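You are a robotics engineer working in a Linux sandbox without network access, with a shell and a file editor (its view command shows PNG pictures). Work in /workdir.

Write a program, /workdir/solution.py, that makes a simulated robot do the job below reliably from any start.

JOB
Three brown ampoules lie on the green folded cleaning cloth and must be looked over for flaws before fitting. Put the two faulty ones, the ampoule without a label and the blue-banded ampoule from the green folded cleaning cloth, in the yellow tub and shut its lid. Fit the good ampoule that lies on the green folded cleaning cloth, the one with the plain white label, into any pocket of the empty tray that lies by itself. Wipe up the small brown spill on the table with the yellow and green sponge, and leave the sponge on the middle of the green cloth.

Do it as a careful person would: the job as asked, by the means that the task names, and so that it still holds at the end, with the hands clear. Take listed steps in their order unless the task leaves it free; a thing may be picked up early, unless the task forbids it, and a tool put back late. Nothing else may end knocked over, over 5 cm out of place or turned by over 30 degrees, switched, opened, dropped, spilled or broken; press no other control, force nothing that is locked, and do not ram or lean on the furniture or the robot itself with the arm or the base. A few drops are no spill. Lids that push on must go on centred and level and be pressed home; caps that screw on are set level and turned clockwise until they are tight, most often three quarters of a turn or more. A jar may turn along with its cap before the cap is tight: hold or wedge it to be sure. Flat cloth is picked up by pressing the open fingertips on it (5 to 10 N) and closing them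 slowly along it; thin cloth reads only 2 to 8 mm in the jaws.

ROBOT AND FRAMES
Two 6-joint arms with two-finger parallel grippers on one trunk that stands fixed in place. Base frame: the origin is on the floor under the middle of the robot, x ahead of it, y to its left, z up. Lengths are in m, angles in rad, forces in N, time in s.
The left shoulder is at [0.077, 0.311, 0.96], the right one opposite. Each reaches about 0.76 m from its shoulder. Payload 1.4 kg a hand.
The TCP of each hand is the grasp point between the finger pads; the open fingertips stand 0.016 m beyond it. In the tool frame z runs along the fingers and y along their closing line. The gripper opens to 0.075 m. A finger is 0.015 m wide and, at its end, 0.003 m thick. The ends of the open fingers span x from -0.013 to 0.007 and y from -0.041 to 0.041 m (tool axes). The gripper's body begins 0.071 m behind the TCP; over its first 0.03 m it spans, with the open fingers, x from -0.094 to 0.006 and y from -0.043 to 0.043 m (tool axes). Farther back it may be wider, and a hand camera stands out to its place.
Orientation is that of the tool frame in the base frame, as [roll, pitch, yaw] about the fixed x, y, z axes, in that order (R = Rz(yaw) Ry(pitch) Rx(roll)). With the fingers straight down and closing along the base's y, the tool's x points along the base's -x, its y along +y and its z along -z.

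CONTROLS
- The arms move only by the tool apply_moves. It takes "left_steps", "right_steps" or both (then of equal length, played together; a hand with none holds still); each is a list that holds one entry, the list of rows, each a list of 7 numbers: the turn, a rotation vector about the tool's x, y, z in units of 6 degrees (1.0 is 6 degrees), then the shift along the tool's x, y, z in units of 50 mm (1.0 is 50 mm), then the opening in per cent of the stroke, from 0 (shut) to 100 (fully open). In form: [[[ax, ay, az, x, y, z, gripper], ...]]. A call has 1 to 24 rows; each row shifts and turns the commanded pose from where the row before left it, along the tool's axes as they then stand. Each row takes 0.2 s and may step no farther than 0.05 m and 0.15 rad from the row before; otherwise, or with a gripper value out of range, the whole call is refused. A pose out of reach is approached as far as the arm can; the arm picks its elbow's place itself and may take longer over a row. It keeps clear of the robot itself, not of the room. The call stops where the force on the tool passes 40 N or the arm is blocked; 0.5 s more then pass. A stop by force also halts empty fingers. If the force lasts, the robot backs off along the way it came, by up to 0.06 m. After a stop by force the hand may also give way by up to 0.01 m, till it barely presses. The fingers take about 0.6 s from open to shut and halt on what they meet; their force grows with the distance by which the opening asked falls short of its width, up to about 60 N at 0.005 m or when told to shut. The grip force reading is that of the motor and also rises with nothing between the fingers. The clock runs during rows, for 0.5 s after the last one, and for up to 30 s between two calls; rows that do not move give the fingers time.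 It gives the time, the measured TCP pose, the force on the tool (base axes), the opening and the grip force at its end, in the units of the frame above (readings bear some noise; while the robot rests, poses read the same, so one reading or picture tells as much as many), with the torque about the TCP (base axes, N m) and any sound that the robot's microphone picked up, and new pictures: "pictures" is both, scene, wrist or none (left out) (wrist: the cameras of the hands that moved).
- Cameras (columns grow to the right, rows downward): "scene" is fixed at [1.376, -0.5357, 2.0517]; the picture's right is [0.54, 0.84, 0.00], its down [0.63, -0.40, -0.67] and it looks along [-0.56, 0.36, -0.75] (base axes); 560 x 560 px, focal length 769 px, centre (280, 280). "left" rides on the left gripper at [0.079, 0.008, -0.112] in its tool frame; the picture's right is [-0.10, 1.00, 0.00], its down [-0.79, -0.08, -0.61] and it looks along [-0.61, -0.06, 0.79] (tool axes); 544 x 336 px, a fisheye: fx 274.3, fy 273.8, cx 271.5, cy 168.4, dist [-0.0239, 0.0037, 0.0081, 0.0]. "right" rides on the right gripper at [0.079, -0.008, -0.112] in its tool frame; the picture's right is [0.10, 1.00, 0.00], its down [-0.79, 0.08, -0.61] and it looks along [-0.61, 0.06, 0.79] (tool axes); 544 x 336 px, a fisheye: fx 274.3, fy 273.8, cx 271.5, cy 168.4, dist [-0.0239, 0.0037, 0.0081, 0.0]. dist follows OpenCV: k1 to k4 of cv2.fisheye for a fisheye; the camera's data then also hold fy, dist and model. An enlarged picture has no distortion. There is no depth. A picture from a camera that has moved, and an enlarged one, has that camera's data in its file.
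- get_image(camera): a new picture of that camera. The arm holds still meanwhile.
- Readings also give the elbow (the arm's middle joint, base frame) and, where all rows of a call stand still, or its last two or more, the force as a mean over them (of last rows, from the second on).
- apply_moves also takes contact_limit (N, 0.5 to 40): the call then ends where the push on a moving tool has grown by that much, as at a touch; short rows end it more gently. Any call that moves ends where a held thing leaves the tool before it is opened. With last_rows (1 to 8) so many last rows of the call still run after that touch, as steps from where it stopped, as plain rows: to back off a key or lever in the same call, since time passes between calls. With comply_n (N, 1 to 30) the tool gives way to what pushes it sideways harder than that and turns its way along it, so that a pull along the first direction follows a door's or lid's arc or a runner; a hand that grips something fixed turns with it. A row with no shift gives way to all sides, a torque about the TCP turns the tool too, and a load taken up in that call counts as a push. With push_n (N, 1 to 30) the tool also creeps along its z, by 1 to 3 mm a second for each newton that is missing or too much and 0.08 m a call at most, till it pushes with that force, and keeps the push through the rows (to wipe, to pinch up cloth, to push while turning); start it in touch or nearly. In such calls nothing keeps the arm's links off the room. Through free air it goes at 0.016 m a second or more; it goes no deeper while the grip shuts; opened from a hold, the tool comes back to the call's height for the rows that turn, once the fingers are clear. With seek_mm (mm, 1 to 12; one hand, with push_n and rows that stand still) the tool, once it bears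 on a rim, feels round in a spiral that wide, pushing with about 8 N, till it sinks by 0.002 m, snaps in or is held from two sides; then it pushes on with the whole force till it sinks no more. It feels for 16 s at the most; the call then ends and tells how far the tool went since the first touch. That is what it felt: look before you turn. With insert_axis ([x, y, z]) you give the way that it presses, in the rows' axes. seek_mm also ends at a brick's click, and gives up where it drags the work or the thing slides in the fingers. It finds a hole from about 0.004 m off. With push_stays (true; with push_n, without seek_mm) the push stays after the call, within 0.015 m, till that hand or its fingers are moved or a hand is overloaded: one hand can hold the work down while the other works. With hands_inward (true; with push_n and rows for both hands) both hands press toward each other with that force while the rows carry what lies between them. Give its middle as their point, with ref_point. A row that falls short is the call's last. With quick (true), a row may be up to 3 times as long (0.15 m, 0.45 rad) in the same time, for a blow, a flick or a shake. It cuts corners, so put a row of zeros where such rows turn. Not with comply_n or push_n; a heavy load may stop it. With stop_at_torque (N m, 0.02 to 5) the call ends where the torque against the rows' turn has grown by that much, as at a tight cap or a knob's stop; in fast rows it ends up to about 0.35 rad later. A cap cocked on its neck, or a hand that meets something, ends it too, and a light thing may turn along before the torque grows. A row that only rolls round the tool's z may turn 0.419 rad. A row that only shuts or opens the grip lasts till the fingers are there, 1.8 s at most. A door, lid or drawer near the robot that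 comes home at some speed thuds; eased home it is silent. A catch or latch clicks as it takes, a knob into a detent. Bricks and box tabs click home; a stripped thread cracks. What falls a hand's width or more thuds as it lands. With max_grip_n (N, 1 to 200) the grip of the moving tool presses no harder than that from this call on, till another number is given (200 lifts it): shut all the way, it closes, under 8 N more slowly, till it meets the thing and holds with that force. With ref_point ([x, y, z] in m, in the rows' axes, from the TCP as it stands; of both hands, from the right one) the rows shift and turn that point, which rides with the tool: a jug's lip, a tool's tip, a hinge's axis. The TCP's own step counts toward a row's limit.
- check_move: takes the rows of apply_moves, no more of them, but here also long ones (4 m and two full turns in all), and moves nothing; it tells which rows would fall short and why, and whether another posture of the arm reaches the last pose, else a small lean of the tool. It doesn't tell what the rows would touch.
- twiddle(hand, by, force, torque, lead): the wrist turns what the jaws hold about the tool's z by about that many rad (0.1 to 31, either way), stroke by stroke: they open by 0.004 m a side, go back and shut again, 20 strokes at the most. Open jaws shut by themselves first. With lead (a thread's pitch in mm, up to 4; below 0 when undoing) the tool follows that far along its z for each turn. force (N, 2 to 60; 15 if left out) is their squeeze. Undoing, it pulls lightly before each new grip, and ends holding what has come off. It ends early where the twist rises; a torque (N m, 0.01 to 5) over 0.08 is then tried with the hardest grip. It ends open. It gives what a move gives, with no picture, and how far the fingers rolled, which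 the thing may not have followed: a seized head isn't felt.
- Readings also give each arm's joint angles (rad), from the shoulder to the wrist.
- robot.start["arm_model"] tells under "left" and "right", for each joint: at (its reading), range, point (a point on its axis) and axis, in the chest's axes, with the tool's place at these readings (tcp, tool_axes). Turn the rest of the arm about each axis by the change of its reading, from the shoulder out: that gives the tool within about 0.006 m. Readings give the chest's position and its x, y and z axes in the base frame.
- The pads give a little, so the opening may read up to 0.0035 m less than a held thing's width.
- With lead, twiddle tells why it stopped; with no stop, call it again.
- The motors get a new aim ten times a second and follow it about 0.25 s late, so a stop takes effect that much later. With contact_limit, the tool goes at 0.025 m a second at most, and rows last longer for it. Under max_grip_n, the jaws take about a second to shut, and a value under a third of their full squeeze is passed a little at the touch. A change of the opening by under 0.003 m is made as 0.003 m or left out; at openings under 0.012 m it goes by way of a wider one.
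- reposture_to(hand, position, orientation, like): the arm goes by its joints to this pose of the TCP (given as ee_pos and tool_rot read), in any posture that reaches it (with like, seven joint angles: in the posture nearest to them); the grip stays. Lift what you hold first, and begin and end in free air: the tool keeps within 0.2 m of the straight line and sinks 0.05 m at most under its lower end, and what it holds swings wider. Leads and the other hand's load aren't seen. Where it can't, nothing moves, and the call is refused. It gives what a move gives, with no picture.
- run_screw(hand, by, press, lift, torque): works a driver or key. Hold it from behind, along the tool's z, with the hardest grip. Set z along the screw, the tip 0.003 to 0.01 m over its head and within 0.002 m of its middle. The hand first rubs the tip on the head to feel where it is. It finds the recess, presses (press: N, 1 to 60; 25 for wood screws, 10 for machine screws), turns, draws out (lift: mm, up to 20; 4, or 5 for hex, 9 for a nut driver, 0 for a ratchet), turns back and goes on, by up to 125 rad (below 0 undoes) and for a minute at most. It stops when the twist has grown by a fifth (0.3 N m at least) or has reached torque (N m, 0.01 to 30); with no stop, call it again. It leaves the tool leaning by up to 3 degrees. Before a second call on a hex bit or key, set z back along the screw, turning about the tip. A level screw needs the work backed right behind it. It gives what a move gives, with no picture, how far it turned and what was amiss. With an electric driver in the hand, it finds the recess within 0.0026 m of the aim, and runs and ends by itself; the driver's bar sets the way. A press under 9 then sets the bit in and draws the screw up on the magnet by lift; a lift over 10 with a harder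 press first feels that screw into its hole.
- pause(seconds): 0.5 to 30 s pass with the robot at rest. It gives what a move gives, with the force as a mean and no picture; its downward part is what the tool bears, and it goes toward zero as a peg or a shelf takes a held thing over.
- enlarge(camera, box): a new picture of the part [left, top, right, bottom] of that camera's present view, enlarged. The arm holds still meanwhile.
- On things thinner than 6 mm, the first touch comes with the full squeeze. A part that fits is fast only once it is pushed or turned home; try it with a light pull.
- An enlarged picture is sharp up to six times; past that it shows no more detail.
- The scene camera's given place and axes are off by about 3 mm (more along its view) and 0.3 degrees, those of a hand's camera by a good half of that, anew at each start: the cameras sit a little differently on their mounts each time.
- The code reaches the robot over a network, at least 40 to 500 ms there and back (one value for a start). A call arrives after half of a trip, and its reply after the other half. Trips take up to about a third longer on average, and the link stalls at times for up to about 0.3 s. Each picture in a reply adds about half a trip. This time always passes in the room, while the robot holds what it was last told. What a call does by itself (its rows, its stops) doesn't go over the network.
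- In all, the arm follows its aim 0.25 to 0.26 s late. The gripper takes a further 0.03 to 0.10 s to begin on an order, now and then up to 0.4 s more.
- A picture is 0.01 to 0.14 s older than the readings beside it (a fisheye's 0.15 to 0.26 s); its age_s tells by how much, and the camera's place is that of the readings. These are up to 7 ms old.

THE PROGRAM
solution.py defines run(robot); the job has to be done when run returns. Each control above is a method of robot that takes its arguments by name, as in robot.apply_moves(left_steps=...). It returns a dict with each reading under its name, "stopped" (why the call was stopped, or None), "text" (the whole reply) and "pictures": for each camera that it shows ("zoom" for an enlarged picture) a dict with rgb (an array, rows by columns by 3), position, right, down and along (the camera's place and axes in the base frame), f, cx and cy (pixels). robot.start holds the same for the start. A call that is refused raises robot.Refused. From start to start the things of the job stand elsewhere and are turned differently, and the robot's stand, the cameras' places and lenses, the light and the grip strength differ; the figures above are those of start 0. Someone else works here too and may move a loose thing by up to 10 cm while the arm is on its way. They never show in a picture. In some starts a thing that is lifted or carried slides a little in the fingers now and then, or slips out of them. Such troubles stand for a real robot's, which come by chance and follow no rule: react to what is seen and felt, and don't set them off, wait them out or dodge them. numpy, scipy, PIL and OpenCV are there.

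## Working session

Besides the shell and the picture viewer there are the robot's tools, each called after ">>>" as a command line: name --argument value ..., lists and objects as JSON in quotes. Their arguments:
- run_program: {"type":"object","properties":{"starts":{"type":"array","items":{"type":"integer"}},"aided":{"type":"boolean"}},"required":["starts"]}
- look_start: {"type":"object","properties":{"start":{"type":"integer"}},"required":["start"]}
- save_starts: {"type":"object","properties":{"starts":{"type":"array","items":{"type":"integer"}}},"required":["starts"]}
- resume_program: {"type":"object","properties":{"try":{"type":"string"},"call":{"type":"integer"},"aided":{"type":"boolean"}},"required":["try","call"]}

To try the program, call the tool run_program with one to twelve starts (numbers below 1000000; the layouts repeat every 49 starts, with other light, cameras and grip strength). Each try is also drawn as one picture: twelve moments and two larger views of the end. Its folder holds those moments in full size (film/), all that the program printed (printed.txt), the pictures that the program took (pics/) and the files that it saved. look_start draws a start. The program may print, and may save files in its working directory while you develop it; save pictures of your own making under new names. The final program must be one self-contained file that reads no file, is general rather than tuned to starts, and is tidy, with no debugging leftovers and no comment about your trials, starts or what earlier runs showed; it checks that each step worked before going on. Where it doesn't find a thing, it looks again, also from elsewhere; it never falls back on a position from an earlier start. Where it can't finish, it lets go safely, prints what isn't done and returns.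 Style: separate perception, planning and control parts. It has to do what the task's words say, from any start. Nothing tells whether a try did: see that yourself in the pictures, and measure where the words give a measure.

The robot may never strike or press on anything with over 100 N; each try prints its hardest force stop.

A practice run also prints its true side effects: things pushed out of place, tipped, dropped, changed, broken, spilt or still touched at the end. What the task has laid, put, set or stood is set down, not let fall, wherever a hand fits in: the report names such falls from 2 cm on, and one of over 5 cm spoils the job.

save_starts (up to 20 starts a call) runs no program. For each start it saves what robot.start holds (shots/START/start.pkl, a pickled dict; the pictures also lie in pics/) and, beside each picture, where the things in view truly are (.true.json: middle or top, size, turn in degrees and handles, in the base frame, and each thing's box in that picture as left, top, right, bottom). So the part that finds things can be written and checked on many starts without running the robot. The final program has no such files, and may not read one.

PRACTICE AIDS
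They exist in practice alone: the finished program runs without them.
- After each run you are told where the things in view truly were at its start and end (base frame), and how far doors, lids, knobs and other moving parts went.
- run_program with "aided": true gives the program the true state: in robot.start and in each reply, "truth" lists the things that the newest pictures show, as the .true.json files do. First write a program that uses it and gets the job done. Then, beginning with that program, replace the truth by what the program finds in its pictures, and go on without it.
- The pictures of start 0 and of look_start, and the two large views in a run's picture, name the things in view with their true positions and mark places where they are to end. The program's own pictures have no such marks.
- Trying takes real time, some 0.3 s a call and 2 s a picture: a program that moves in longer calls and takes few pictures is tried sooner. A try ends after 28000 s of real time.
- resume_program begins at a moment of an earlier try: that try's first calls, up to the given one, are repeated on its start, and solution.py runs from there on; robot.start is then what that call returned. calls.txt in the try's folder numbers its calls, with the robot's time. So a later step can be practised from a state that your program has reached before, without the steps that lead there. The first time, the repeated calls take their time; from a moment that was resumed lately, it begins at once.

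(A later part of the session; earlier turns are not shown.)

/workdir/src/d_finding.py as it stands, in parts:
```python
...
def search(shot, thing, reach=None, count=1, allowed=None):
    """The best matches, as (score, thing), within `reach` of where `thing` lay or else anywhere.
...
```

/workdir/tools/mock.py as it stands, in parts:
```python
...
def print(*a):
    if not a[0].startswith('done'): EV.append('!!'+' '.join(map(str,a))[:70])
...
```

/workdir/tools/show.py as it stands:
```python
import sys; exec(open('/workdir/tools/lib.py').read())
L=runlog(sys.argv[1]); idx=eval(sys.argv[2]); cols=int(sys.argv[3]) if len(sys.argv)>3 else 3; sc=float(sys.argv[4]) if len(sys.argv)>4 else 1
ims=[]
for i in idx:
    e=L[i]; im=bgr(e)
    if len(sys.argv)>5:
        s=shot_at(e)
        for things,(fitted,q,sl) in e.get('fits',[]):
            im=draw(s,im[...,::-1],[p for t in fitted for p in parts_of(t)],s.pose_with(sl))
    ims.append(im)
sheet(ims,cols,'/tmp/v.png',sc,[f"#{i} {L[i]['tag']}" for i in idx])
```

```bash
cd /workdir; cat src/d_world.py; python3 tools/show.py 029_start544777 "[36,37,38,39,41,42]" 3
```

```text
# =============================================================================
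# Perception: what is known of the things
# =============================================================================

NAMES = ("cloth", "tub", "tray", "sponge", "spill")
LABELS = {"bare", "blue", "plain"}
LID_OPEN = np.radians(120)


class World:
    """The things by name, kept up to date from pictures. Ampoules go by their labels."""

    def __init__(self):
        self.things, self.put_away = {}, set()

    def covers(self, name, places, margin=0.0):
        """Whether places lie over the cloth, the tray or the tub."""
        thing, half = self.things[name], {"cloth": CLOTH_HALF, "tray": TRAY_HALF, "tub": TUB_HALF}[name]
        local = (places[..., :2] - thing.position[:2]) @ thing.pose[:2, :2]
        return np.all(np.abs(local) < np.add(half, margin), axis=-1)

    def _match_sponge(self, shot, guess, reach):
        """The best match, as (score, thing), on the table or on the cloth."""
        on_table = replace(guess, position=np.append(guess.position[:2], TABLE_Z), ground="table")
        matches = search(shot, on_table, reach, allowed=lambda places: ~self.covers("cloth", places, 0.02))
        if reach and self.covers("cloth", guess.position, 0.06):
            on_cloth = replace(guess, position=self.things["cloth"].position + CLOTH_HEIGHT * UP, ground="cloth")
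            matches += search(shot, on_cloth, 0.09)
        return max(matches, key=lambda match: match[0])

    @staticmethod
    def _match_tub(shot, guess, reach):
        """The best match, as (score, thing); the fingers may hide so much that only the known pose fits."""
        score, found = search(shot, guess, reach)[0]
        (known,), (shares,), _ = refine(shot, [guess])
        if shares[0] < 0.55 or shares[0] < confirmation(shot, found)[0] - 0.1:
            return score, found
        return max(search(shot, known, 0.005)[0][0], 0.55), known

    def _match(self, shot, guess, reach, lid_moved):
        if guess.kind == "sponge" and "cloth" in self.things:
            return self._match_sponge(shot, guess, reach)
        if guess.kind != "tub" or reach is None:
            return search(shot, guess, reach)[0]
        matches = [self._match_tub(shot, guess, reach)]
        if lid_moved:
            tub = matches[0][1]
            matches.append(self._match_tub(shot, replace(tub, lid=lid_angle(shot, tub)), reach))
            matches.sort(key=lambda match: -match[0] - confirmation(shot, match[1]).mean())
        return matches[0]

    def sight(self, shot, guesses, reach, lid_moved=False):
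        """Find and fit things near their guesses. Returns those that the picture confirms; sets the shot's slant."""
        matches = {name: self._match(shot, guess, reach, lid_moved) for name, guess in guesses.items()}
        matches = {name: match for name, match in matches.items() if match[0] > SURE_MATCH[match[1].kind]}
        found = {name: thing for name, (_, thing) in matches.items() if not parts_of(thing)}
        sharp = [name for name in matches if name not in found]
        if sharp:
            fitted, shares, slant = refine(shot, [matches[name][1] for name in sharp])
            qualities = [max(share.mean(), share[0]) for share in shares]       # a white lid often has no outline
            good = {name: thing for name, thing, quality in zip(sharp, fitted, qualities)
                    if quality > 0.35 and quality + matches[name][0] > 1.15}
            if good and shot.wrist is not None:
                before = shot.camera.project([thing.position for thing in found.values()] or np.zeros((0, 3)))
                shot.take_slant(slant)
                found = {name: replace(thing, position=shot.camera.cast(pixel, thing.position[2]))
                         for (name, thing), pixel in zip(found.items(), before)}
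            found.update(good)
        if "tray" in found:                 # the pockets' wide ends face the robot
            found["tray"] = replace(found["tray"], yaw=wrap(found["tray"].yaw, np.pi))
        return found

    def survey(self, shot, names):
        """Search a whole picture for things. Returns the names that are still missing."""
        missing = []
        for name in names:
            guess = self.things.get(name) or Thing(name, TABLE_Z * UP, lid=LID_OPEN)
            found = self.sight(shot, {name: guess}, None)
            self.things.update(found)
            missing += [name] * (not found)
        return missing

    def observe(self, shot, target=None, lid_moved=False):
        """Bring the things near a hand's camera up to date. Returns the names that were seen."""
        camera = shot.camera
        guesses = {name: thing for name, thing in self.things.items() if name in NAMES and (name == target or (
            np.linalg.norm(thing.position - camera.pose[:3, 3]) < 0.4 and camera.sees(camera.project(thing.position), 20)))}
        found = self.sight(shot, guesses, 0.12, lid_moved)
        self.things.update(found)
        return set(found)

    def notice_moves(self, shot):
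        """Take over from the fixed camera what has clearly been moved."""
        for name in NAMES[:-1]:
            if name in self.things:
                thing = self.sight(shot, {name: self.things[name]}, 0.14).get(name)
                if thing and np.linalg.norm(thing.position - self.things[name].position) > 0.035:
                    self.things[name] = thing

    def _label_of(self, shot, ampoule):
        """An ampoule's label; where the view is too flat to read it, that of the one last seen at its place."""
        if abs(unit(ampoule.position - shot.camera.pose[:3, 3]) @ ampoule.pose[:3, 0]) < 0.72:
            return read_label(shot, ampoule)
        for label, known in self.things.items():
            along, across, _ = np.abs(carry(np.linalg.inv(ampoule.pose), known.position))
            if known.kind == "ampoule" and along < 0.03 and across < 0.02:
                return label
        return None

    def observe_ampoules(self, shot, near, reach, wanted):
        """Find the ampoules around a place and read their labels. Returns whether `wanted` is among them."""
        levels = [("cloth", CLOTH_HEIGHT, None),
                  ("plastic", TRAY_HEIGHT - 0.005, lambda places: self.covers("tray", places, 0.003)),
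                  ("table", 0.0, lambda places: ~self.covers("tray", places, 0.003))]
        if self.things["tub"].lid < 0.2:
            levels.append(("plastic", TUB_HEIGHT + LID_THICKNESS, lambda places: self.covers("tub", places)))
        for ground, height, allowed in levels:
            guess = Thing("ampoule", np.append(near[:2], TABLE_Z + height + AMPOULE_RADIUS), ground=ground)
            matches = [thing for score, thing in search(shot, guess, reach, 3, allowed)[::-1] if score > SURE_AMPOULE[ground]]
            if matches:
                fitted, shares, slant = refine(shot, matches)
                shot.take_slant(slant)
                seen = {self._label_of(shot, thing): thing for thing, share in zip(fitted, shares)
                        if share.mean() > (0.4 if ground == "plastic" else 0.3)}
                self.things.update({label: thing for label, thing in seen.items()
                                    if label == wanted or label in LABELS - self.put_away and ground == "cloth"})
                if wanted in seen:
                    return True
        return False

    def free_places(self, shots, radius):
        """Places, as rows of x, y, z, around which the pictures show `radius` of bare wood."""
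        cell = 0.005
        grid = np.stack(np.meshgrid(*(np.arange(a, b, cell) for a, b in NEAR_AREA.T), indexing="ij"), axis=-1)
        bare = np.any([shot.top_view(shot.colours["wood"], grid, TABLE_Z) > 0.4 for shot in shots], axis=0)
        room = cell * ndimage.distance_transform_edt(np.pad(ndimage.binary_closing(bare), 1))[1:-1, 1:-1]
        places = grid[::2, ::2][room[::2, ::2] > radius]
        if "spill" in self.things:
            places = places[np.linalg.norm(places - self.things["spill"].position[:2], axis=1) > radius + 0.03]
        return np.column_stack([places, np.full(len(places), TABLE_Z)])


def spill_left(shot, spill):
    """The area of the spill that a picture still shows, its middle, and whether its place is in plain view."""
    cell = 0.002
    grid = spill.position[:2] + np.stack(np.meshgrid(*[span(-0.08, 0.08, cell)] * 2, indexing="ij"), axis=-1)
    tea, wood = (shot.top_view(shot.colours[colour], grid, TABLE_Z) > 0.4 for colour in ("tea", "wood"))
    bare = ndimage.binary_fill_holes(ndimage.binary_opening(wood | tea))
    red, _, light = (view - ndimage.median_filter(view, 17) for view in
                     (shot.top_view(tone, grid, TABLE_Z) for tone in np.moveaxis(shot.tones, -1, 0)))
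    away = np.linalg.norm(grid - spill.position[:2], axis=-1)
    stain = (tea | (light < -0.09) & (red > 0.03)) & ndimage.binary_erosion(bare, iterations=3) & (away < 0.055)
    stain = ndimage.binary_opening(stain, np.ones((2, 2)))
    middle = np.append(grid[stain].mean(axis=0), TABLE_Z) if stain.any() else spill.position
    return stain.sum() * cell ** 2, middle, bare[away < 0.04].mean() > 0.97
```

View /tmp/v.png

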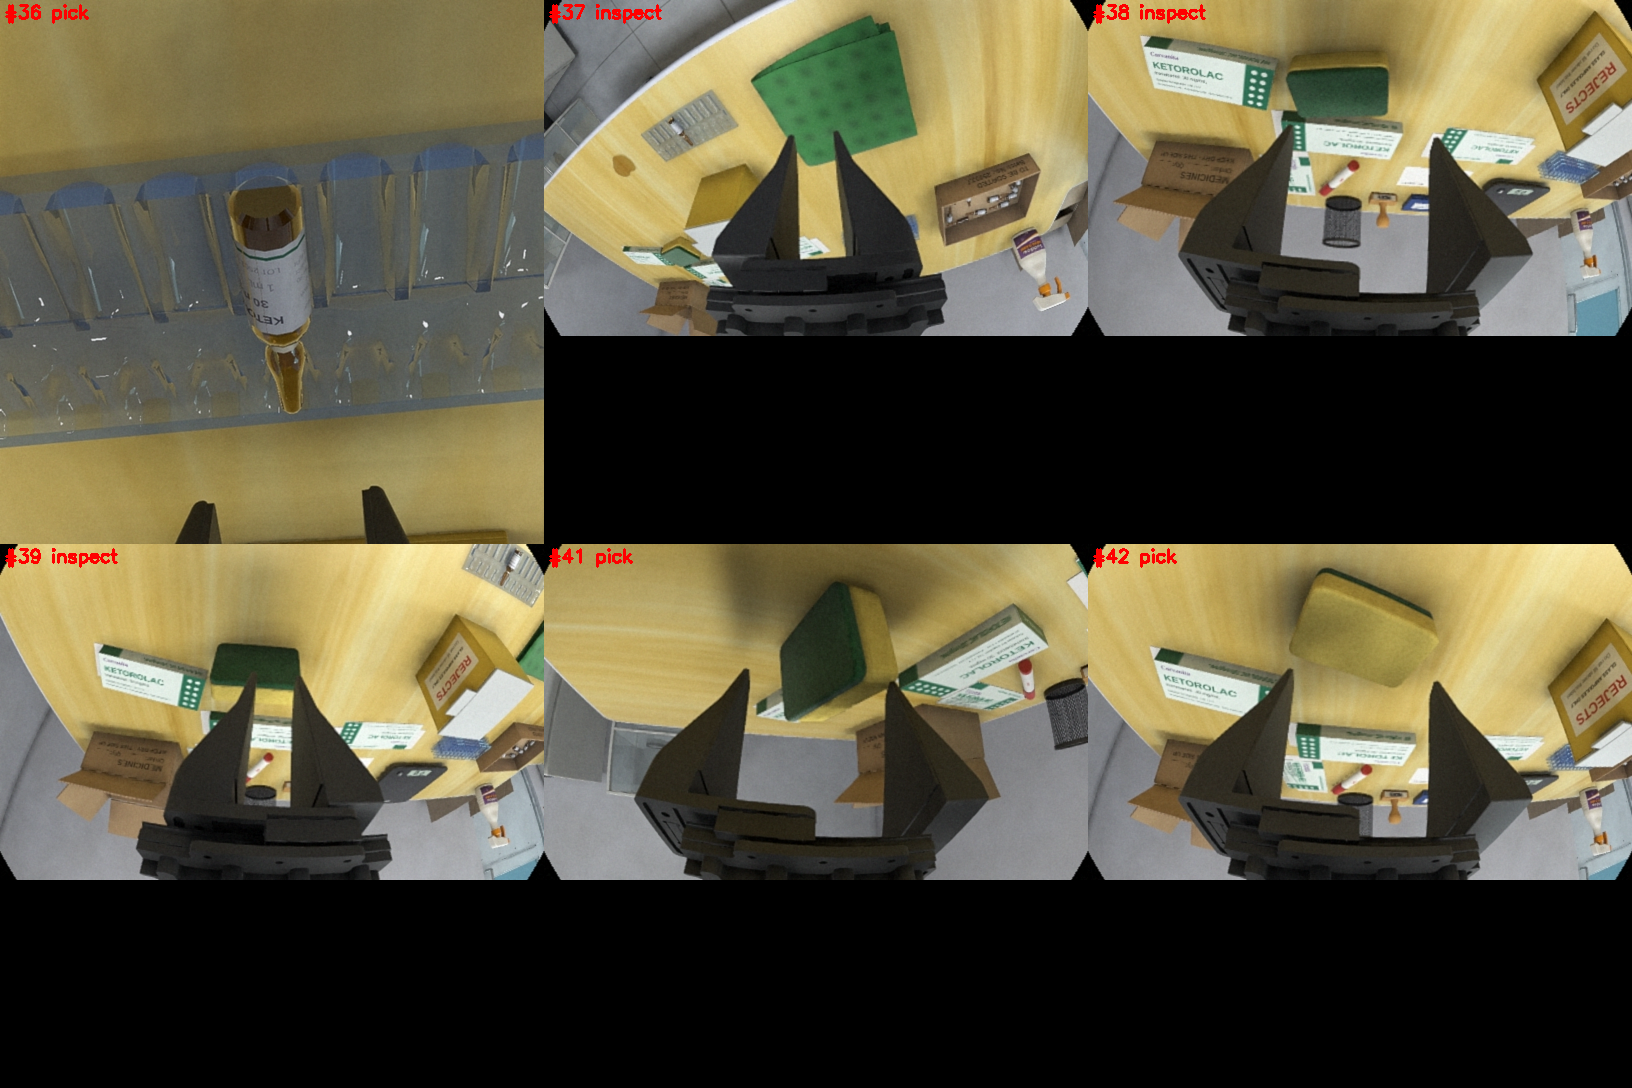

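```bash
cd /workdir; cat src/c_camera.py; ls -d runs/029* 2>/dev/null || ls
```

```text
# =============================================================================
# Perception: cameras and colours
# =============================================================================

class Camera:
    """A pinhole or fisheye camera at a pose (axes: right, down, along)."""

    def __init__(self, picture):
        axes = np.column_stack([picture["right"], picture["down"], picture["along"]])
        self.pose = frame(picture["position"], Rotation.from_matrix(axes).as_matrix())
        self.focal = np.array([picture["f"], picture.get("fy", picture["f"])])
        self.centre = np.array([picture["cx"], picture["cy"]]) - 0.5
        self.size = np.array(picture["rgb"].shape[1::-1])
        self.lens = None
        if picture.get("model") == "fisheye":
            angle = np.linspace(0, 1.5, 300)
            self.lens = angle, angle * np.polyval([*picture["dist"][::-1], 1.0], angle ** 2)

    def project(self, points, pose=None):
        """Pixels of points in the base frame."""
        pose = self.pose if pose is None else pose
        local = (np.asarray(points) - pose[:3, 3]) @ pose[:3, :3]
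        if self.lens is None:
            flat = local[..., :2] / np.maximum(local[..., 2:], 1e-3)
        else:
            off_axis = np.arctan2(np.linalg.norm(local[..., :2], axis=-1), local[..., 2])
            flat = unit(local[..., :2]) * np.interp(off_axis, *self.lens)[..., None]
        return self.centre + self.focal * flat

    def rays(self, pixels):
        """Unit directions, in the base frame, in which pixels look."""
        flat = (np.asarray(pixels, float) - self.centre) / self.focal
        if self.lens is not None:
            off_axis = np.interp(np.linalg.norm(flat, axis=-1), *self.lens[::-1])
            flat = unit(flat) * np.tan(off_axis)[..., None]
        return unit(np.concatenate([flat, np.ones_like(flat[..., :1])], axis=-1)) @ self.pose[:3, :3].T

    def cast(self, pixels, height):
        """Where the pixels' rays meet a level plane."""
        rays = self.rays(pixels)
        return self.pose[:3, 3] + rays * (height - self.pose[2, 3]) / np.minimum(rays[..., 2:], -1e-3)

    def sees(self, pixels, border=0):
        return np.all((pixels >= border) & (pixels <= self.size - 1 - border), axis=-1)


def ramp(value, low, high):
    return np.clip((value - low) / (high - low), 0, 1)


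def sample(image, pixels, outside=0.0):
    """Bilinear look-up of an image at a two-dimensional array of pixels."""
    return cv2.remap(image, pixels.astype(np.float32), None, cv2.INTER_LINEAR,
                     borderMode=cv2.BORDER_CONSTANT, borderValue=[outside] * 4)


class Shot:
    """A picture, with its colours measured against the wood of the table."""

    WOOD = np.array([0.12, -0.48, 0.0])      # log(R/G), log(B/G), log(G)
    CLOTH = np.array([-0.52, -0.50, -0.42])

    def __init__(self, picture, reading=None, skew=None, hiding=()):
        """A hand's picture comes with that hand's `reading` and `skew`; `hiding` lists point sets in the way."""
        self.camera, self.wrist, self.slant, self.tilt_doubt = Camera(picture), None, np.zeros(3), 0.0
        self.clear = np.ones(picture["rgb"].shape[:2], np.float32)
        for points in hiding:
            cv2.fillConvexPoly(self.clear, cv2.convexHull(self.camera.project(points).round().astype(np.int32)), 0)
        if skew:
            self.wrist, self.mount = skew.usual_pose(reading), np.linalg.inv(reading) @ self.camera.pose
            self.tilt_doubt = 0.02 if skew.learnt else 0.07
            self.take_slant(skew.slant)
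        margin = 2 * int(0.008 * self.camera.focal[0]) + 1
        self.clear = cv2.erode(self.clear, np.ones((margin, margin)))
        log = np.log(cv2.GaussianBlur(picture["rgb"].astype(np.float32), (0, 0), 0.7) + 4)
        self.tones = np.dstack([log[..., 0] - log[..., 1], log[..., 2] - log[..., 1], log[..., 1]])
        self.tones -= self._cast().astype(np.float32)
        self.colours = self._colours()

    def _cast(self):
        """The picture's colour cast and exposure, from the wood or else the cloth."""
        tones = self.tones[::3, ::3][self.clear[::3, ::3] > 0]
        red, blue, light = tones.T
        wood = (red > -0.06) & (red < 0.33) & (blue < -0.24) & (blue > -0.85) & (light > np.log(105))
        for mask, nominal in ((wood, self.WOOD), (red < -0.25, self.CLOTH)):
            if mask.mean() > 0.04:
                return np.median(tones[mask], axis=0) - nominal
        return np.array([0.0, 0.0, np.log(200)])

    def _colours(self):
        """For each colour, how well (0 to 1) every pixel shows it."""
        red, blue, light = np.moveaxis(self.tones, -1, 0)
        neutral = ramp(-np.abs(red), -0.28, -0.16) * ramp(light, -1.2, -0.9)
        pale = neutral * ramp(blue, -0.38, -0.22)
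        shaded_white = neutral * ramp(blue + 0.35 * np.clip(-light, 0, 0.4), -0.40, -0.26)
        mustard = ramp(-blue, 0.63, 0.85) * ramp(red, -0.12, -0.02)
        amber = ramp(red - blue, 0.35, 0.85) * ramp(light, -2.0, -1.5)
        glass = ramp(red - blue, 0.15, 0.4) * np.maximum(ramp(red, 0.16, 0.26), ramp(-light, 0.45, 0.7))
        glass = np.maximum(glass, ramp(-light, 1.1, 1.4))
        wood = ramp(blue, -0.88, -0.70) * ramp(-blue, 0.20, 0.32) * ramp(red, -0.12, 0.0) * ramp(-red, -0.30, -0.20)
        wood *= ramp(light, -1.1, -0.8)
        green, not_green = ramp(-red, 0.10, 0.27) * ramp(-blue, 0.0, 0.12), ramp(red, -0.44, -0.24)
        grey = cv2.GaussianBlur(blue - 0.65 * red, (0, 0), 1.2)        # the scourer is greyer than the cloth
        scourer = green * ramp(grey - np.percentile(np.append(grey[green * self.clear > 0.9], 0), 20), 0.04, 0.09)
        return {
            "wood": wood, "not wood": 1 - wood, "amber": amber, "glass": glass, "not glass": 1 - glass, "pale": pale,
            "green": green, "not green": not_green, "scourer": scourer, "not scourer": 1 - scourer,
            "on cloth": not_green * (1 - wood * ramp(light, -0.7, -0.4)), "paper": neutral * ramp(blue - red, -0.25, -0.12),
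            "plastic": pale * ramp(-light, -0.08, 0.04), "dark": ramp(-light, -0.7, 0.5),
            "mustard": mustard, "tub": np.maximum(mustard, 0.5 * shaded_white),
            "white": shaded_white, "lid": np.maximum(shaded_white, 0.5 * mustard),
            "tea": ramp(red + 0.17 * blue, 0.055, 0.095) * ramp(-blue, 0.55, 0.70),
            "blue": ramp(blue - red, 0.35, 0.70) * ramp(blue, 0.05, 0.20),
        }

    def pose_with(self, slant):
        """The camera's pose if the hand stands `slant` off its usual skew."""
        return self.camera.pose if self.wrist is None else slanted(self.wrist, slant) @ self.mount

    def take_slant(self, slant):
        self.slant, self.camera.pose = slant, self.pose_with(slant)

    def top_view(self, image, grid, height):
        """An image laid on a level plane; zero where the camera cannot see the plane."""
        pixels = self.camera.project(np.dstack([grid, np.full(grid.shape[:2], height)]))
        return sample(image * self.clear, pixels)
runs/029_start147656
runs/029_start197275
runs/029_start246924
runs/029_start296571
runs/029_start346211
runs/029_start395853
runs/029_start445491
runs/029_start495143
runs/029_start544777
runs/029_start594400
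runs/029_start644034
runs/029_start98042
```

```bash
cd /workdir; python3 tools/show.py 029_start594400 "[37,38,39,40,41,42]" 3; cat tools/tr.sh; grep -n "sponge" runs/029_start594400/debug.txt | head -30
```

```text
#!/bin/sh
# tools/tr.sh RUN from to
grep -v "refine\|^\[...\]     go [LR] tip\[260" /workdir/runs/$1/debug.txt | awk -v a=$2 -v b=$3 '{n=substr($0,2,index($0,"]")-2)+0} n>=a && n<=b' | sed 's/  */ /g; s/-> None//; s/observe_ampoules/amp/' | cut -c1-${4:-170}
7:[  1]       refine #0 ['sponge'] [[0.85]] [0.0, 0.0, 0.0]
8:[  1]     sight #0 -> {sponge[431, -343, 720] y-61} 
47:[ 17]       refine #3 ['sponge'] [[0.85]] [0.0, 0.0, 0.0]
48:[ 17]     sight #3 -> {sponge[431, -343, 720] y-61} 
196:[165] > inspect R sponge
201:[169]       refine #38 ['tub', 'sponge'] [[0.96, 0.71], [0.96]] [27.8, 11.2, -1.2]
202:[169]     sight #38 -> {spill[350, -207, 720] y0, tub[471, -192, 720] y-180 lid-1, sponge[428, -358, 720] y-62} 
207:[172]       refine #39 ['tub', 'tray', 'sponge'] [[0.55, 0.0], [1.0], [0.97]] [23.4, 7.9, -1.4]
208:[172]     sight #39 -> {spill[344, -195, 720] y0, tray[351, -23, 720] y-1, sponge[429, -353, 720] y-62} 
209:[172] > pick R sponge
212:[176]       refine #40 ['sponge'] [[1.0]] [2.1, 0.0, -6.6]
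213:[176]     sight #40 -> {sponge[429, -359, 720] y-62} 
225:[211] > rest_sponge 
237:[224] > inspect L sponge
240:[229]       refine #44 ['tray', 'sponge'] [[1.0], [0.55]] [-10.4, -5.3, 1.8]
241:[229]     sight #44 -> {cloth[394, 184, 720] y0, tray[343, -16, 720] y-1, sponge[406, 200, 740] y61} 
242:[229] PRINT   trouble: the sponge lies off the middle of the cloth
244:[230] > rest_sponge 
245:[230] > inspect L sponge
247:[233]       refine #45 ['tray', 'sponge'] [[1.0], [0.54]] [-13.9, -4.8, 2.2]
248:[233]     sight #45 -> {cloth[391, 186, 720] y0, tray[343, -14, 720] y-0, sponge[405, 202, 740] y61} 
249:[233] > inspect L sponge
251:[234]       refine #46 ['tray', 'sponge'] [[1.0], [0.53]] [-13.8, -4.9, 2.1]
252:[234]     sight #46 -> {cloth[391, 186, 720] y0, tray[343, -13, 720] y-0, sponge[405, 202, 740] y61} 
253:[234] > pick L sponge
256:[238]       refine #47 ['sponge'] [[0.68]] [-0.7, -0.1, -1.9]
257:[238]     sight #47 -> {cloth[386, 182, 720] y0, sponge[397, 191, 740] y60} 
261:[254] PRINT   trouble: the grip missed the sponge
263:[255] > rest_sponge 
264:[255] > inspect L sponge
```

View /tmp/v.png

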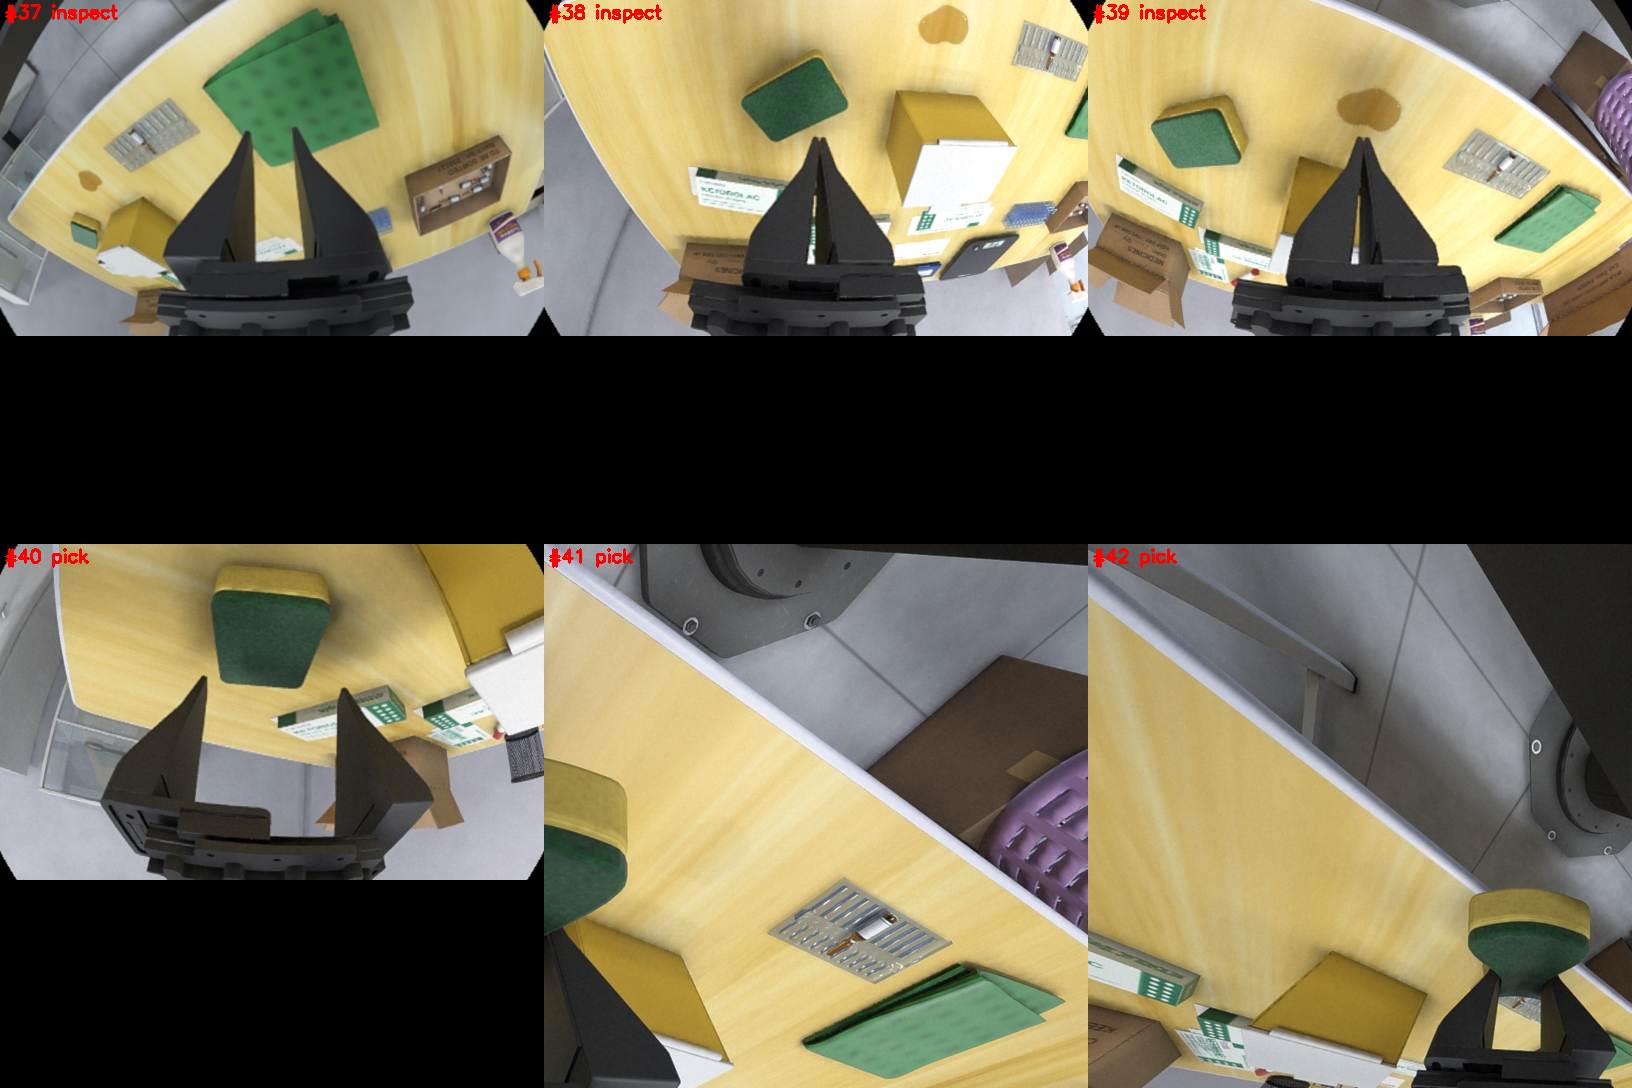

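```bash
cd /workdir; python3 tools/show.py 029_start594400 "[43,44,47,48,49,50]" 3; tools/tr.sh 029_start594400 172 262 220; cat tools/debug.py
```

```text
[172] sight #39 -> {spill[344, -195, 720] y0, tray[351, -23, 720] y-1, sponge[429, -353, 720] y-62} 
[172] > pick R sponge
[173] grip R 0.075  0.0745 tip[313, -220, 815] t7
[174] go R tip[426, -347, 783] t30  [1.5, -0.7, -0.8]
[176] sight #40 -> {sponge[429, -359, 720] y-62} 
[185] lower R tip[433, -367, 731] t30 0.03 -> True tip[434, -368, 715] t30 F[-1.4, -0.8, 9.3]
[187] grip R 0 9  0.0497 tip[433, -367, 722] t30
[188] opening (0.022, 0.047)
[189] go R tip[360, -256, 762] t30  [-3.6, -0.7, -3.4]
[201] lower R tip[360, -256, 739] t30 0.036 -> True tip[362, -256, 715] t31 F[-6.0, -1.2, 16.5]
[202] opening (0.022, 0.03)
[206] go R tip[359, -354, 821] t7  [-0.9, 0.1, -0.9]
[208] spill_left #41 -> (0, [344.3, -195.5, 720.0], False) 
[209] go R tip[262, -103, 778] t7  [-2.0, -2.0, -2.0]
[211] spill_left #42 -> (0, [344.3, -195.5, 720.0], True) 
[211] PRINT done: wipe up the spill
[211] > rest_sponge 
[212] sight #43 -> {cloth[410, 180, 720] y0} 
[212] sight #43 -> {tub[469, -181, 720] y-180 lid-2} 
[212] sight #43 -> {tray[348, -20, 720] y-1} 
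[212] > lay R Plan(0.0)
[213] go R tip[399, 190, 782] t30  [-0.2, -1.7, -0.3]
[221] lower R tip[399, 190, 757] t30 0.033 -> True tip[400, 193, 747] t31 F[-5.8, -7.7, 2.2]
[223] grip R 0.075  0.0751 tip[400, 193, 748] t31
[224] > inspect L sponge
[226] go R tip[259, -476, 986] t6  [-0.4, 1.3, 0.0]
[227] go L tip[349, 201, 892] t7  [-1.7, 0.2, -1.8]
[229] sight #44 -> {cloth[394, 184, 720] y0, tray[343, -16, 720] y-1, sponge[406, 200, 740] y61} 
[229] PRINT trouble: the sponge lies off the middle of the cloth
[229] > recover 
[230] > rest_sponge 
[230] > inspect L sponge
[231] go L tip[360, 213, 892] t7  [1.0, 1.6, -1.3]
[233] sight #45 -> {cloth[391, 186, 720] y0, tray[343, -14, 720] y-0, sponge[405, 202, 740] y61} 
[233] > inspect L sponge
[233] go L tip[359, 215, 892] t7  [1.9, -1.0, -0.8]
[234] sight #46 -> {cloth[391, 186, 720] y0, tray[343, -13, 720] y-0, sponge[405, 202, 740] y61} 
[234] > pick L sponge
[235] grip L 0.075  0.0748 tip[361, 214, 891] t7
[236] go L tip[400, 193, 806] t18  [-3.3, 1.8, -3.3]
[238] sight #47 -> {cloth[386, 182, 720] y0, sponge[397, 191, 740] y60} 
[249] lower L tip[397, 191, 751] t18 0.03 -> True tip[397, 192, 736] t18 F[0.5, -2.1, 11.0]
[251] grip L 0 9  0.0267 tip[398, 192, 744] t18
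[252] grip L 0.075  0.0748 tip[398, 193, 744] t18
[254] PRINT trouble: the grip missed the sponge
[254] > recover 
[255] > rest_sponge 
[255] > inspect L sponge
[256] go L tip[351, 206, 892] t7  [1.2, 0.1, 1.4]
[258] sight #48 -> {tray[344, -14, 720] y-0} 
[259] sight #49 -> {cloth[399, 183, 720] y7} 
[259] sight #49 -> {tub[470, -181, 720] y-181 lid-2} 
[259] sight #49 -> {tray[348, -20, 720] y-0} 
[259] sight #49 -> {} 
[260] go L tip[323, 153, 949] t7  [1.0, -0.4, 2.2]
[262] sight #50 -> {} 


# ---- development wrapper (never part of the final file)
import functools, pickle, time as _time, traceback
np.set_printoptions(precision=4, suppress=True, linewidth=170)
LOG = []; STATE = {'tag': '', 'truth': None, 'calls': 0}
_DBG = open('debug.txt', 'w')
def dbg(*a): print(f"[{STATE['calls']:3d}]", *a, file=_DBG, flush=True)
_call = Link.call
def call(self, name, **kw):
    r = _call(self, name, **kw); STATE['calls'] += 1
    if r.get('truth'): STATE['truth'] = r['truth']
    extra = [l[:140] for l in r['text'].split('\n') if 'heard' in l or 'out of reach' in l]
    o = tuple(round(r.get(h + '_opening', 0), 3) for h in HANDS)
    if name == 'apply_moves' and STATE.get('o') and max(abs(a - b) for a, b in zip(o, STATE['o'])) > 0.0015 and len(next(iter(kw.values()))[0]) > 1: dbg('   opening', o)
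    if 'left_opening' in r: STATE['o'] = o
    if r.get('stopped') or extra: dbg('   !', r.get('stopped') or '', extra)
    return r
Link.call = call
_shot = Shot.__init__
def shot_init(self, picture, reading=None, skew=None, hiding=()):
    self.index = len(LOG)
    p = dict(picture); p['rgb'] = cv2.imencode('.png', picture['rgb'])[1]
    LOG.append(dict(tag=STATE['tag'], pic=p, wrist=reading, hiding=hiding, truth=STATE['truth'], call=STATE['calls'], skew=skew and dict(vars(skew))))
    _shot(self, picture, reading, skew, hiding)
Shot.__init__ = shot_init
def fmt(v):
    if isinstance(v, Thing): return f"{v.kind}{(v.position*1000).round().astype(int).tolist()} y{np.degrees(v.yaw):.0f}" + (f" lid{np.degrees(v.lid):.0f}" if v.kind == 'tub' else '')
    if isinstance(v, Arm): return v.hand[0].upper()
    if isinstance(v, Shot): return f"#{v.index}"
    if isinstance(v, Plan): return f"Plan({v.cost:.1f})"
    if isinstance(v, np.ndarray) and v.shape == (4, 4): return f"tip{(tip_of(v)*1000).round().astype(int).tolist()} t{np.degrees(np.arccos(np.clip(-v[2,2],-1,1))):.0f}"
    if isinstance(v, np.ndarray): return str((v*1000).round(1).tolist()) if v.size < 5 else 'arr'
    if isinstance(v, dict): return '{' + ', '.join(fmt(x) for x in v.values()) + '}'
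    if isinstance(v, (list, tuple)): return '(' + ', '.join(fmt(x) for x in v) + ')'
    if isinstance(v, (float, np.floating)): return f"{v:.3g}"
    if callable(v) or isinstance(v, (World, Worker, Planner)): return ''
    return str(v)
def trace(owner, name, enter=False, args=True, after=None):
    f = getattr(owner, name) if owner else globals()[name]
    @functools.wraps(f)
    def g(*a, **k):
        text = name + ' ' + (' '.join(filter(None, map(fmt, a))) if args else ' '.join(fmt(x) for x in a if isinstance(x, (Shot, Arm, str))))
        if enter: STATE['tag'] = name; dbg('>', text)
        if a and isinstance(a[0], Shot) or len(a) > 1 and isinstance(a[1], Shot):
            LOG[next(x for x in a if isinstance(x, Shot)).index].setdefault('uses', []).append((name, [dict(x.things) if isinstance(x, World) else x for x in a if not isinstance(x, Shot)]))
        r = f(*a, **k)
        if not enter: dbg('   ', text, '->', fmt(r), after(*a) if after else '')
        return r
    if owner: setattr(owner, name, g)
    else: globals()[name] = g
for n in ('take_stock', 'discard', 'shut_lid', 'push_lid', 'fit_good_ampoule', 'check_seat', 'wipe', 'rest_sponge', 'pick', 'lay', 'lay_aside', 'drag_sponge', 'inspect', 'find_ampoule', 'survey', 'recover'):
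    if hasattr(Job, n): trace(Job, n, True)
def true_seat(job, arm=None):
    T = STATE['truth'] or []; am = [t for t in T if t['name'] == 'ampoule' and t['centre'][0] < 0.62]; tr = [t for t in T if t['name'] == 'empty ampoule tray' and 'centre' in t and t['centre'][2] < 0.726]
    s = ''
    if arm:
        est = carry(np.linalg.inv(job.things['tray'].pose), (arm.pose @ arm.load[2])[:3, 3]); h = arm.load[2]
        s = f"est {fmt(est)} held {fmt(h[:3,3])} {np.degrees(np.arctan2(-h[2,0],-h[0,0])):.0f}"
    if am and tr:
        true = np.subtract(am[0]['centre'], [*tr[0]['centre'][:2], 0.72]) @ turn(np.radians(tr[0]['yaw'] + 90) * UP)
        s += f" TRUE {fmt(true)} tray {fmt(np.array(tr[0]['centre'][:2]))}" + (f" ERR {fmt(true - est)}" if arm else '')
    return s
trace(Skew, 'learn', args=False, after=lambda s, *a: s.hand + str((1000 * s.offsets).round())); trace(Job, 'sight_heel', after=true_seat); trace(Job, 'tub_is_below'); trace(Job, 'go', after=lambda job, arm, goal: fmt(tip_of(arm.pose) - tip_of(goal)))
trace(Arm, 'lower', after=lambda arm, *a: fmt(arm.pose) + f" F{arm.link.reading[arm.hand+'_wrist_force']}"); trace(Arm, 'grip', after=lambda arm, *a: f'{arm.opening} {fmt(arm.pose)}')
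trace(World, 'sight', args=False); trace(World, 'observe_ampoules', args=False, after=lambda w, *a: fmt({k: v for k, v in w.things.items() if v.kind == 'ampoule'}))
_refine = refine
def refine(shot, things):
    r = _refine(shot, things); LOG[shot.index].setdefault('fits', []).append((things, r)); dbg('      refine', fmt(shot), [t.kind for t in things], [x.round(2).tolist() for x in r[1]], fmt(r[2])); return r
trace(None, 'spill_left', args=False); trace(None, 'lies_seated', args=False, after=lambda *a: true_seat(None)); trace(None, 'fit_ampoule', args=False) if 0 else None
_print = print
def print(*a, **k):
    _print(*a, **k)
    if 'file' not in k:
        dbg('PRINT', *a)
        if any(isinstance(x, Exception) and not isinstance(x, Trouble) for x in a): _print(traceback.format_exc())
def MAIN(job): job.run()
def run(robot):
    t0 = _time.time()
    try: MAIN(Job(robot))
    finally:
        dbg('cpu', _time.process_time(), 'wall', _time.time() - t0)
        def plain(v):
            if isinstance(v, Thing): return ('Thing', v.kind, v.position, v.yaw, v.lid, v.ground)
            if isinstance(v, dict): return {k: plain(x) for k, x in v.items()}
            if isinstance(v, (list, tuple)): return type(v)(plain(x) for x in v)
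            return v
        pickle.dump(plain(LOG), open('log.pkl', 'wb'))
```

View /tmp/v.png

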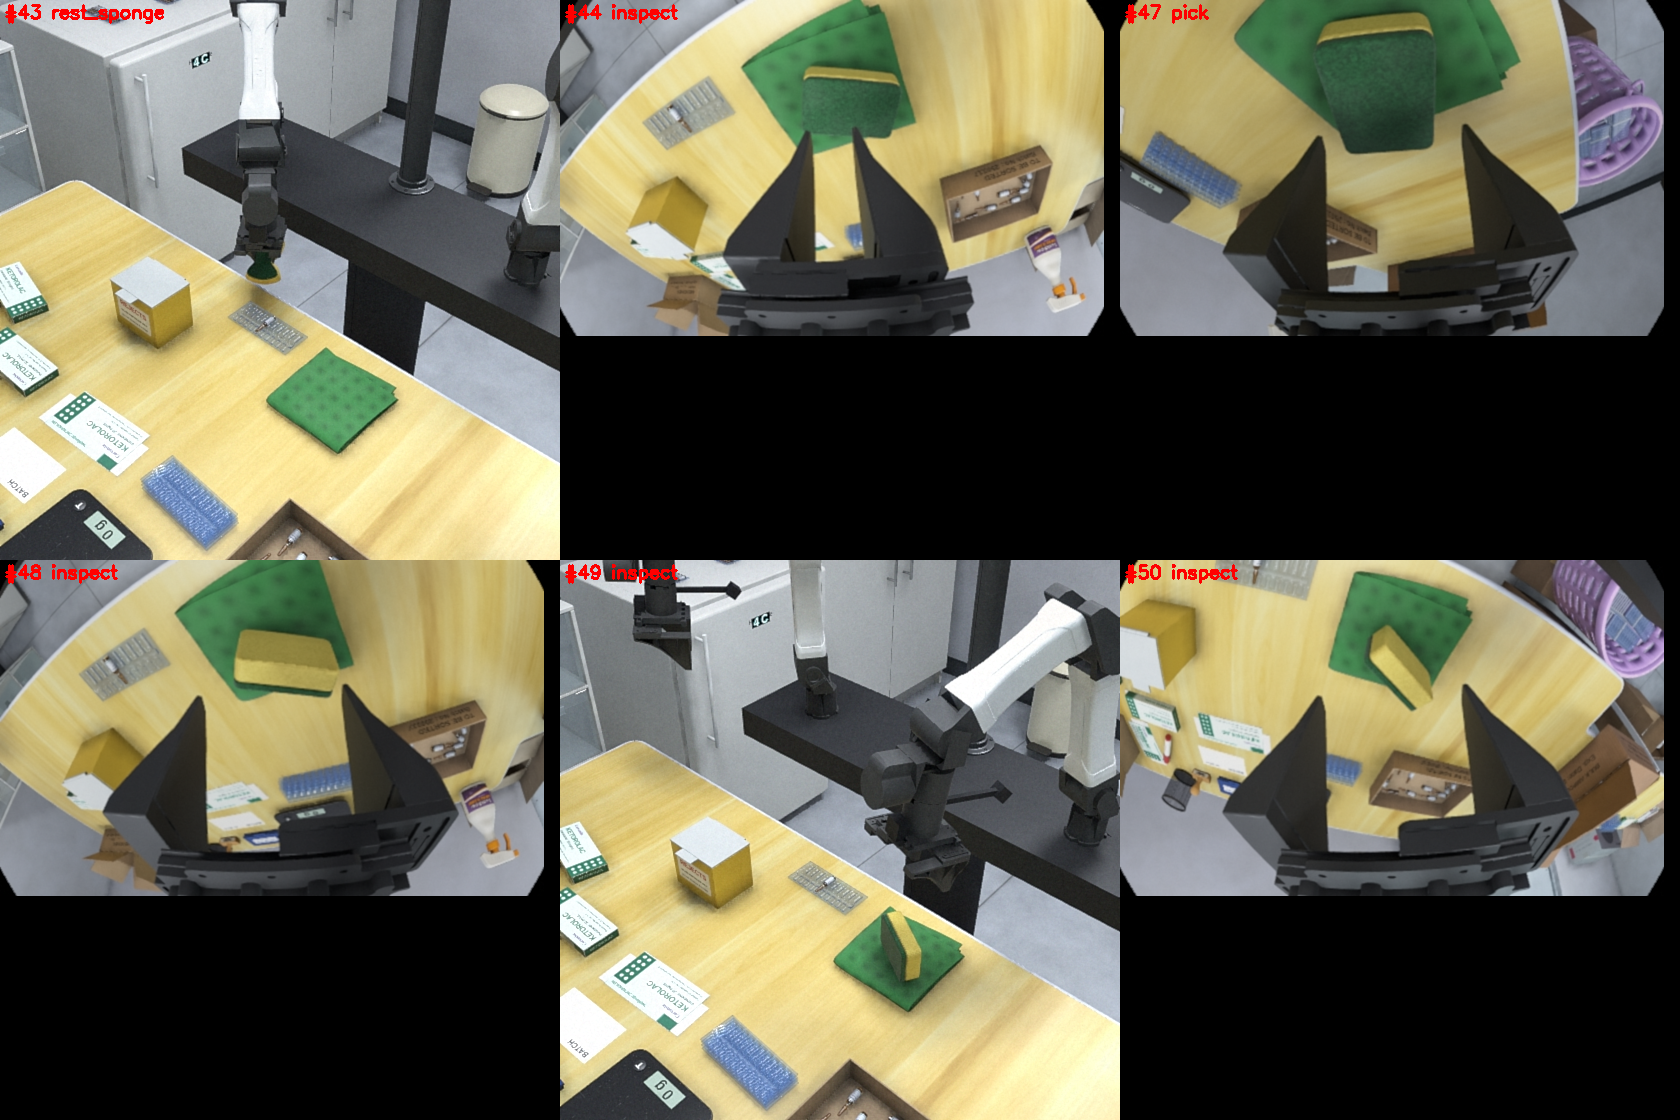

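```bash
cd /workdir; cat > /tmp/spstat.py <<'E'
import re,sys,glob
for d in sorted(sum((glob.glob(f'runs/{p}*') for p in sys.argv[1:]),[])):
    try: L=open(d+'/debug.txt').read().split('\n')
    except: continue
    i=next((k for k,l in enumerate(L) if '> wipe' in l),None)
    if i is None: continue
    out=[]
    for l in L[i:]:
        if 'lower' in l:
            m=re.search(r'lower (\w) tip\[(.*?)\] t(\d+) (\S+) -> (\w+) tip\[(.*?)\] t\d+ F\[(.*?)\]',l)
            if m: out.append(f"{m[1]}{'W' if m[4]=='0.036' else 'L' if m[4]=='0.033' else 'P'}t{m[3]} {m[2].split(', ')[2]}>{m[6].split(', ')[2]} F{float(m[7].split(',')[2]):.0f}")
        elif re.search(r'grip \w 0 9',l):
            m=re.search(r'9 ->\s+None (\S+) tip\[(.*?)\]',l); out.append(f"g{float(m[1])*1000:.0f}@{m[2].split(', ')[2]}")
        elif 'opening' in l:
            out.append('o'+'/'.join(f"{float(x)*1000:.0f}" for x in re.findall(r'0\.\d+',l)))
        elif 'drag_sponge' in l: out.append('DRAG')
        elif 'trouble' in l: out.append('!'+l.split('trouble:')[1][:22])
        elif 'spill_left' in l and '-> (0,' not in l: out.append('LEFT')
    print(d[5:].replace('start',''),' '.join(out)[:230])
E
python3 /tmp/spstat.py 027 028 029
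```

```text
027_157 RPt24 731>725 F2 g49@734 RWt24 739>728 F13 o21/41 RLt24 757>756 F3
027_181 RPt18 731>719 F9 g50@724 RWt18 739>718 F18 o21/38 o21/34 RLt18 757>749 F2
027_188 RPt18 732>731 F3 g48@741 RWt18 740>730 F11 RLt18 738>734 F3 RPt18 732>730 F6 g49@736 RLt18 738>725 F10 RPt18 731>719 F11 g52@726 o33/48 RLt18 737>727 F3 RPt18 732>729 F6 g49@733 RLt18 738>723 F10 ! no arm can take it th RPt18 731>
027_205 RPt30 732>720 F7 g50@724 o21/46 RWt30 740>720 F8 o21/35 RLt30 758>745 F3
027_218 RPt24 731>718 F8 g50@725 o21/48 RWt24 739>718 F15 o21/37 o21/35 RLt24 757>747 F2
027_234 RPt24 732>716 F5 g48@723 RWt24 740>713 F14 o21/45 RLt24 758>744 F2 ! the sponge was not fo ! the sponge was not fo ! the sponge was not fo ! the sponge was not fo ! the sponge was not fo
028_157 RPt24 731>718 F5 g49@727 o21/46 RWt24 739>721 F14 o21/41 RLt24 757>746 F4
028_181 RPt18 731>716 F5 g50@723 RWt18 739>716 F10 o21/38 o21/35 RLt18 757>746 F3
028_188 RPt30 732>718 F6 g50@720 RWt30 740>720 F12 o21/41 o21/39 RLt30 758>739 F4
028_202 RPt30 731>721 F9 g50@726 RWt30 739>721 F16 o21/42 o21/39 RLt30 757>752 F1
028_205 RPt24 731>722 F5 g46@730 RWt24 739>717 F11 o20/37 RLt24 757>750 F4 ! the right arm found n LPt18 751>741 F9 g49@750 o46/75 LLt18 757>744 F9
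028_218 RPt24 731>719 F8 g50@726 o21/47 RWt24 739>719 F13 o21/44 RLt24 757>744 F5
029_147656 RPt36 731>727 F5 g49@729 o21/46 RWt36 739>727 F13 o21/32 RLt46 762>761 F4
029_197275 RPt36 731>723 F9 g47@729 RWt36 739>722 F12 o21/43 RLt36 757>755 F1
029_246924 RPt24 731>717 F6 g51@723 o21/49 RWt24 739>716 F12 o21/36 o21/33 RLt24 757>747 F3
029_296571 RPt24 731>717 F8 g50@724 RWt24 739>715 F13 o21/36 o21/33 RLt24 757>750 F5
029_346211 RPt36 731>716 F6 g49@719 RWt36 739>715 F13 o21/37 o21/34 RLt36 757>741 F4
029_395853 RPt24 731>717 F4 g46@731 RWt24 739>723 F10 RLt29 760>749 F4
029_445491 RPt36 731>718 F17 g46@727 RWt36 739>720 F12 o21/37 o21/35 RLt36 757>756 F4
029_495143 RPt36 731>718 F9 g50@723 RWt36 739>718 F8 o21/35 o21/32 RLt36 757>759 F2
029_544777 DRAG RPt35 764>750 F3 ! the sponge is no long ! the sponge was not fo ! the sponge was not fo ! the sponge was not fo ! the sponge was not fo ! the sponge was not fo ! the sponge was not fo ! the sponge was not fo ! the sponge was
029_594400 RPt30 731>715 F9 g50@722 o22/47 RWt30 739>715 F16 o22/30 RLt30 757>747 F2 ! the sponge lies off t LPt18 751>736 F11 g27@744 ! the grip missed the s ! the sponge was not fo ! the sponge was not fo ! the sponge was not fo
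029_644034 RPt36 731>724 F8 g48@732 o21/45 RWt36 739>726 F9 o21/38 RLt36 757>760 F4
029_98042 RPt30 731>720 F4 g47@727 RWt30 739>717 F10 RLt30 757>742 F4
```

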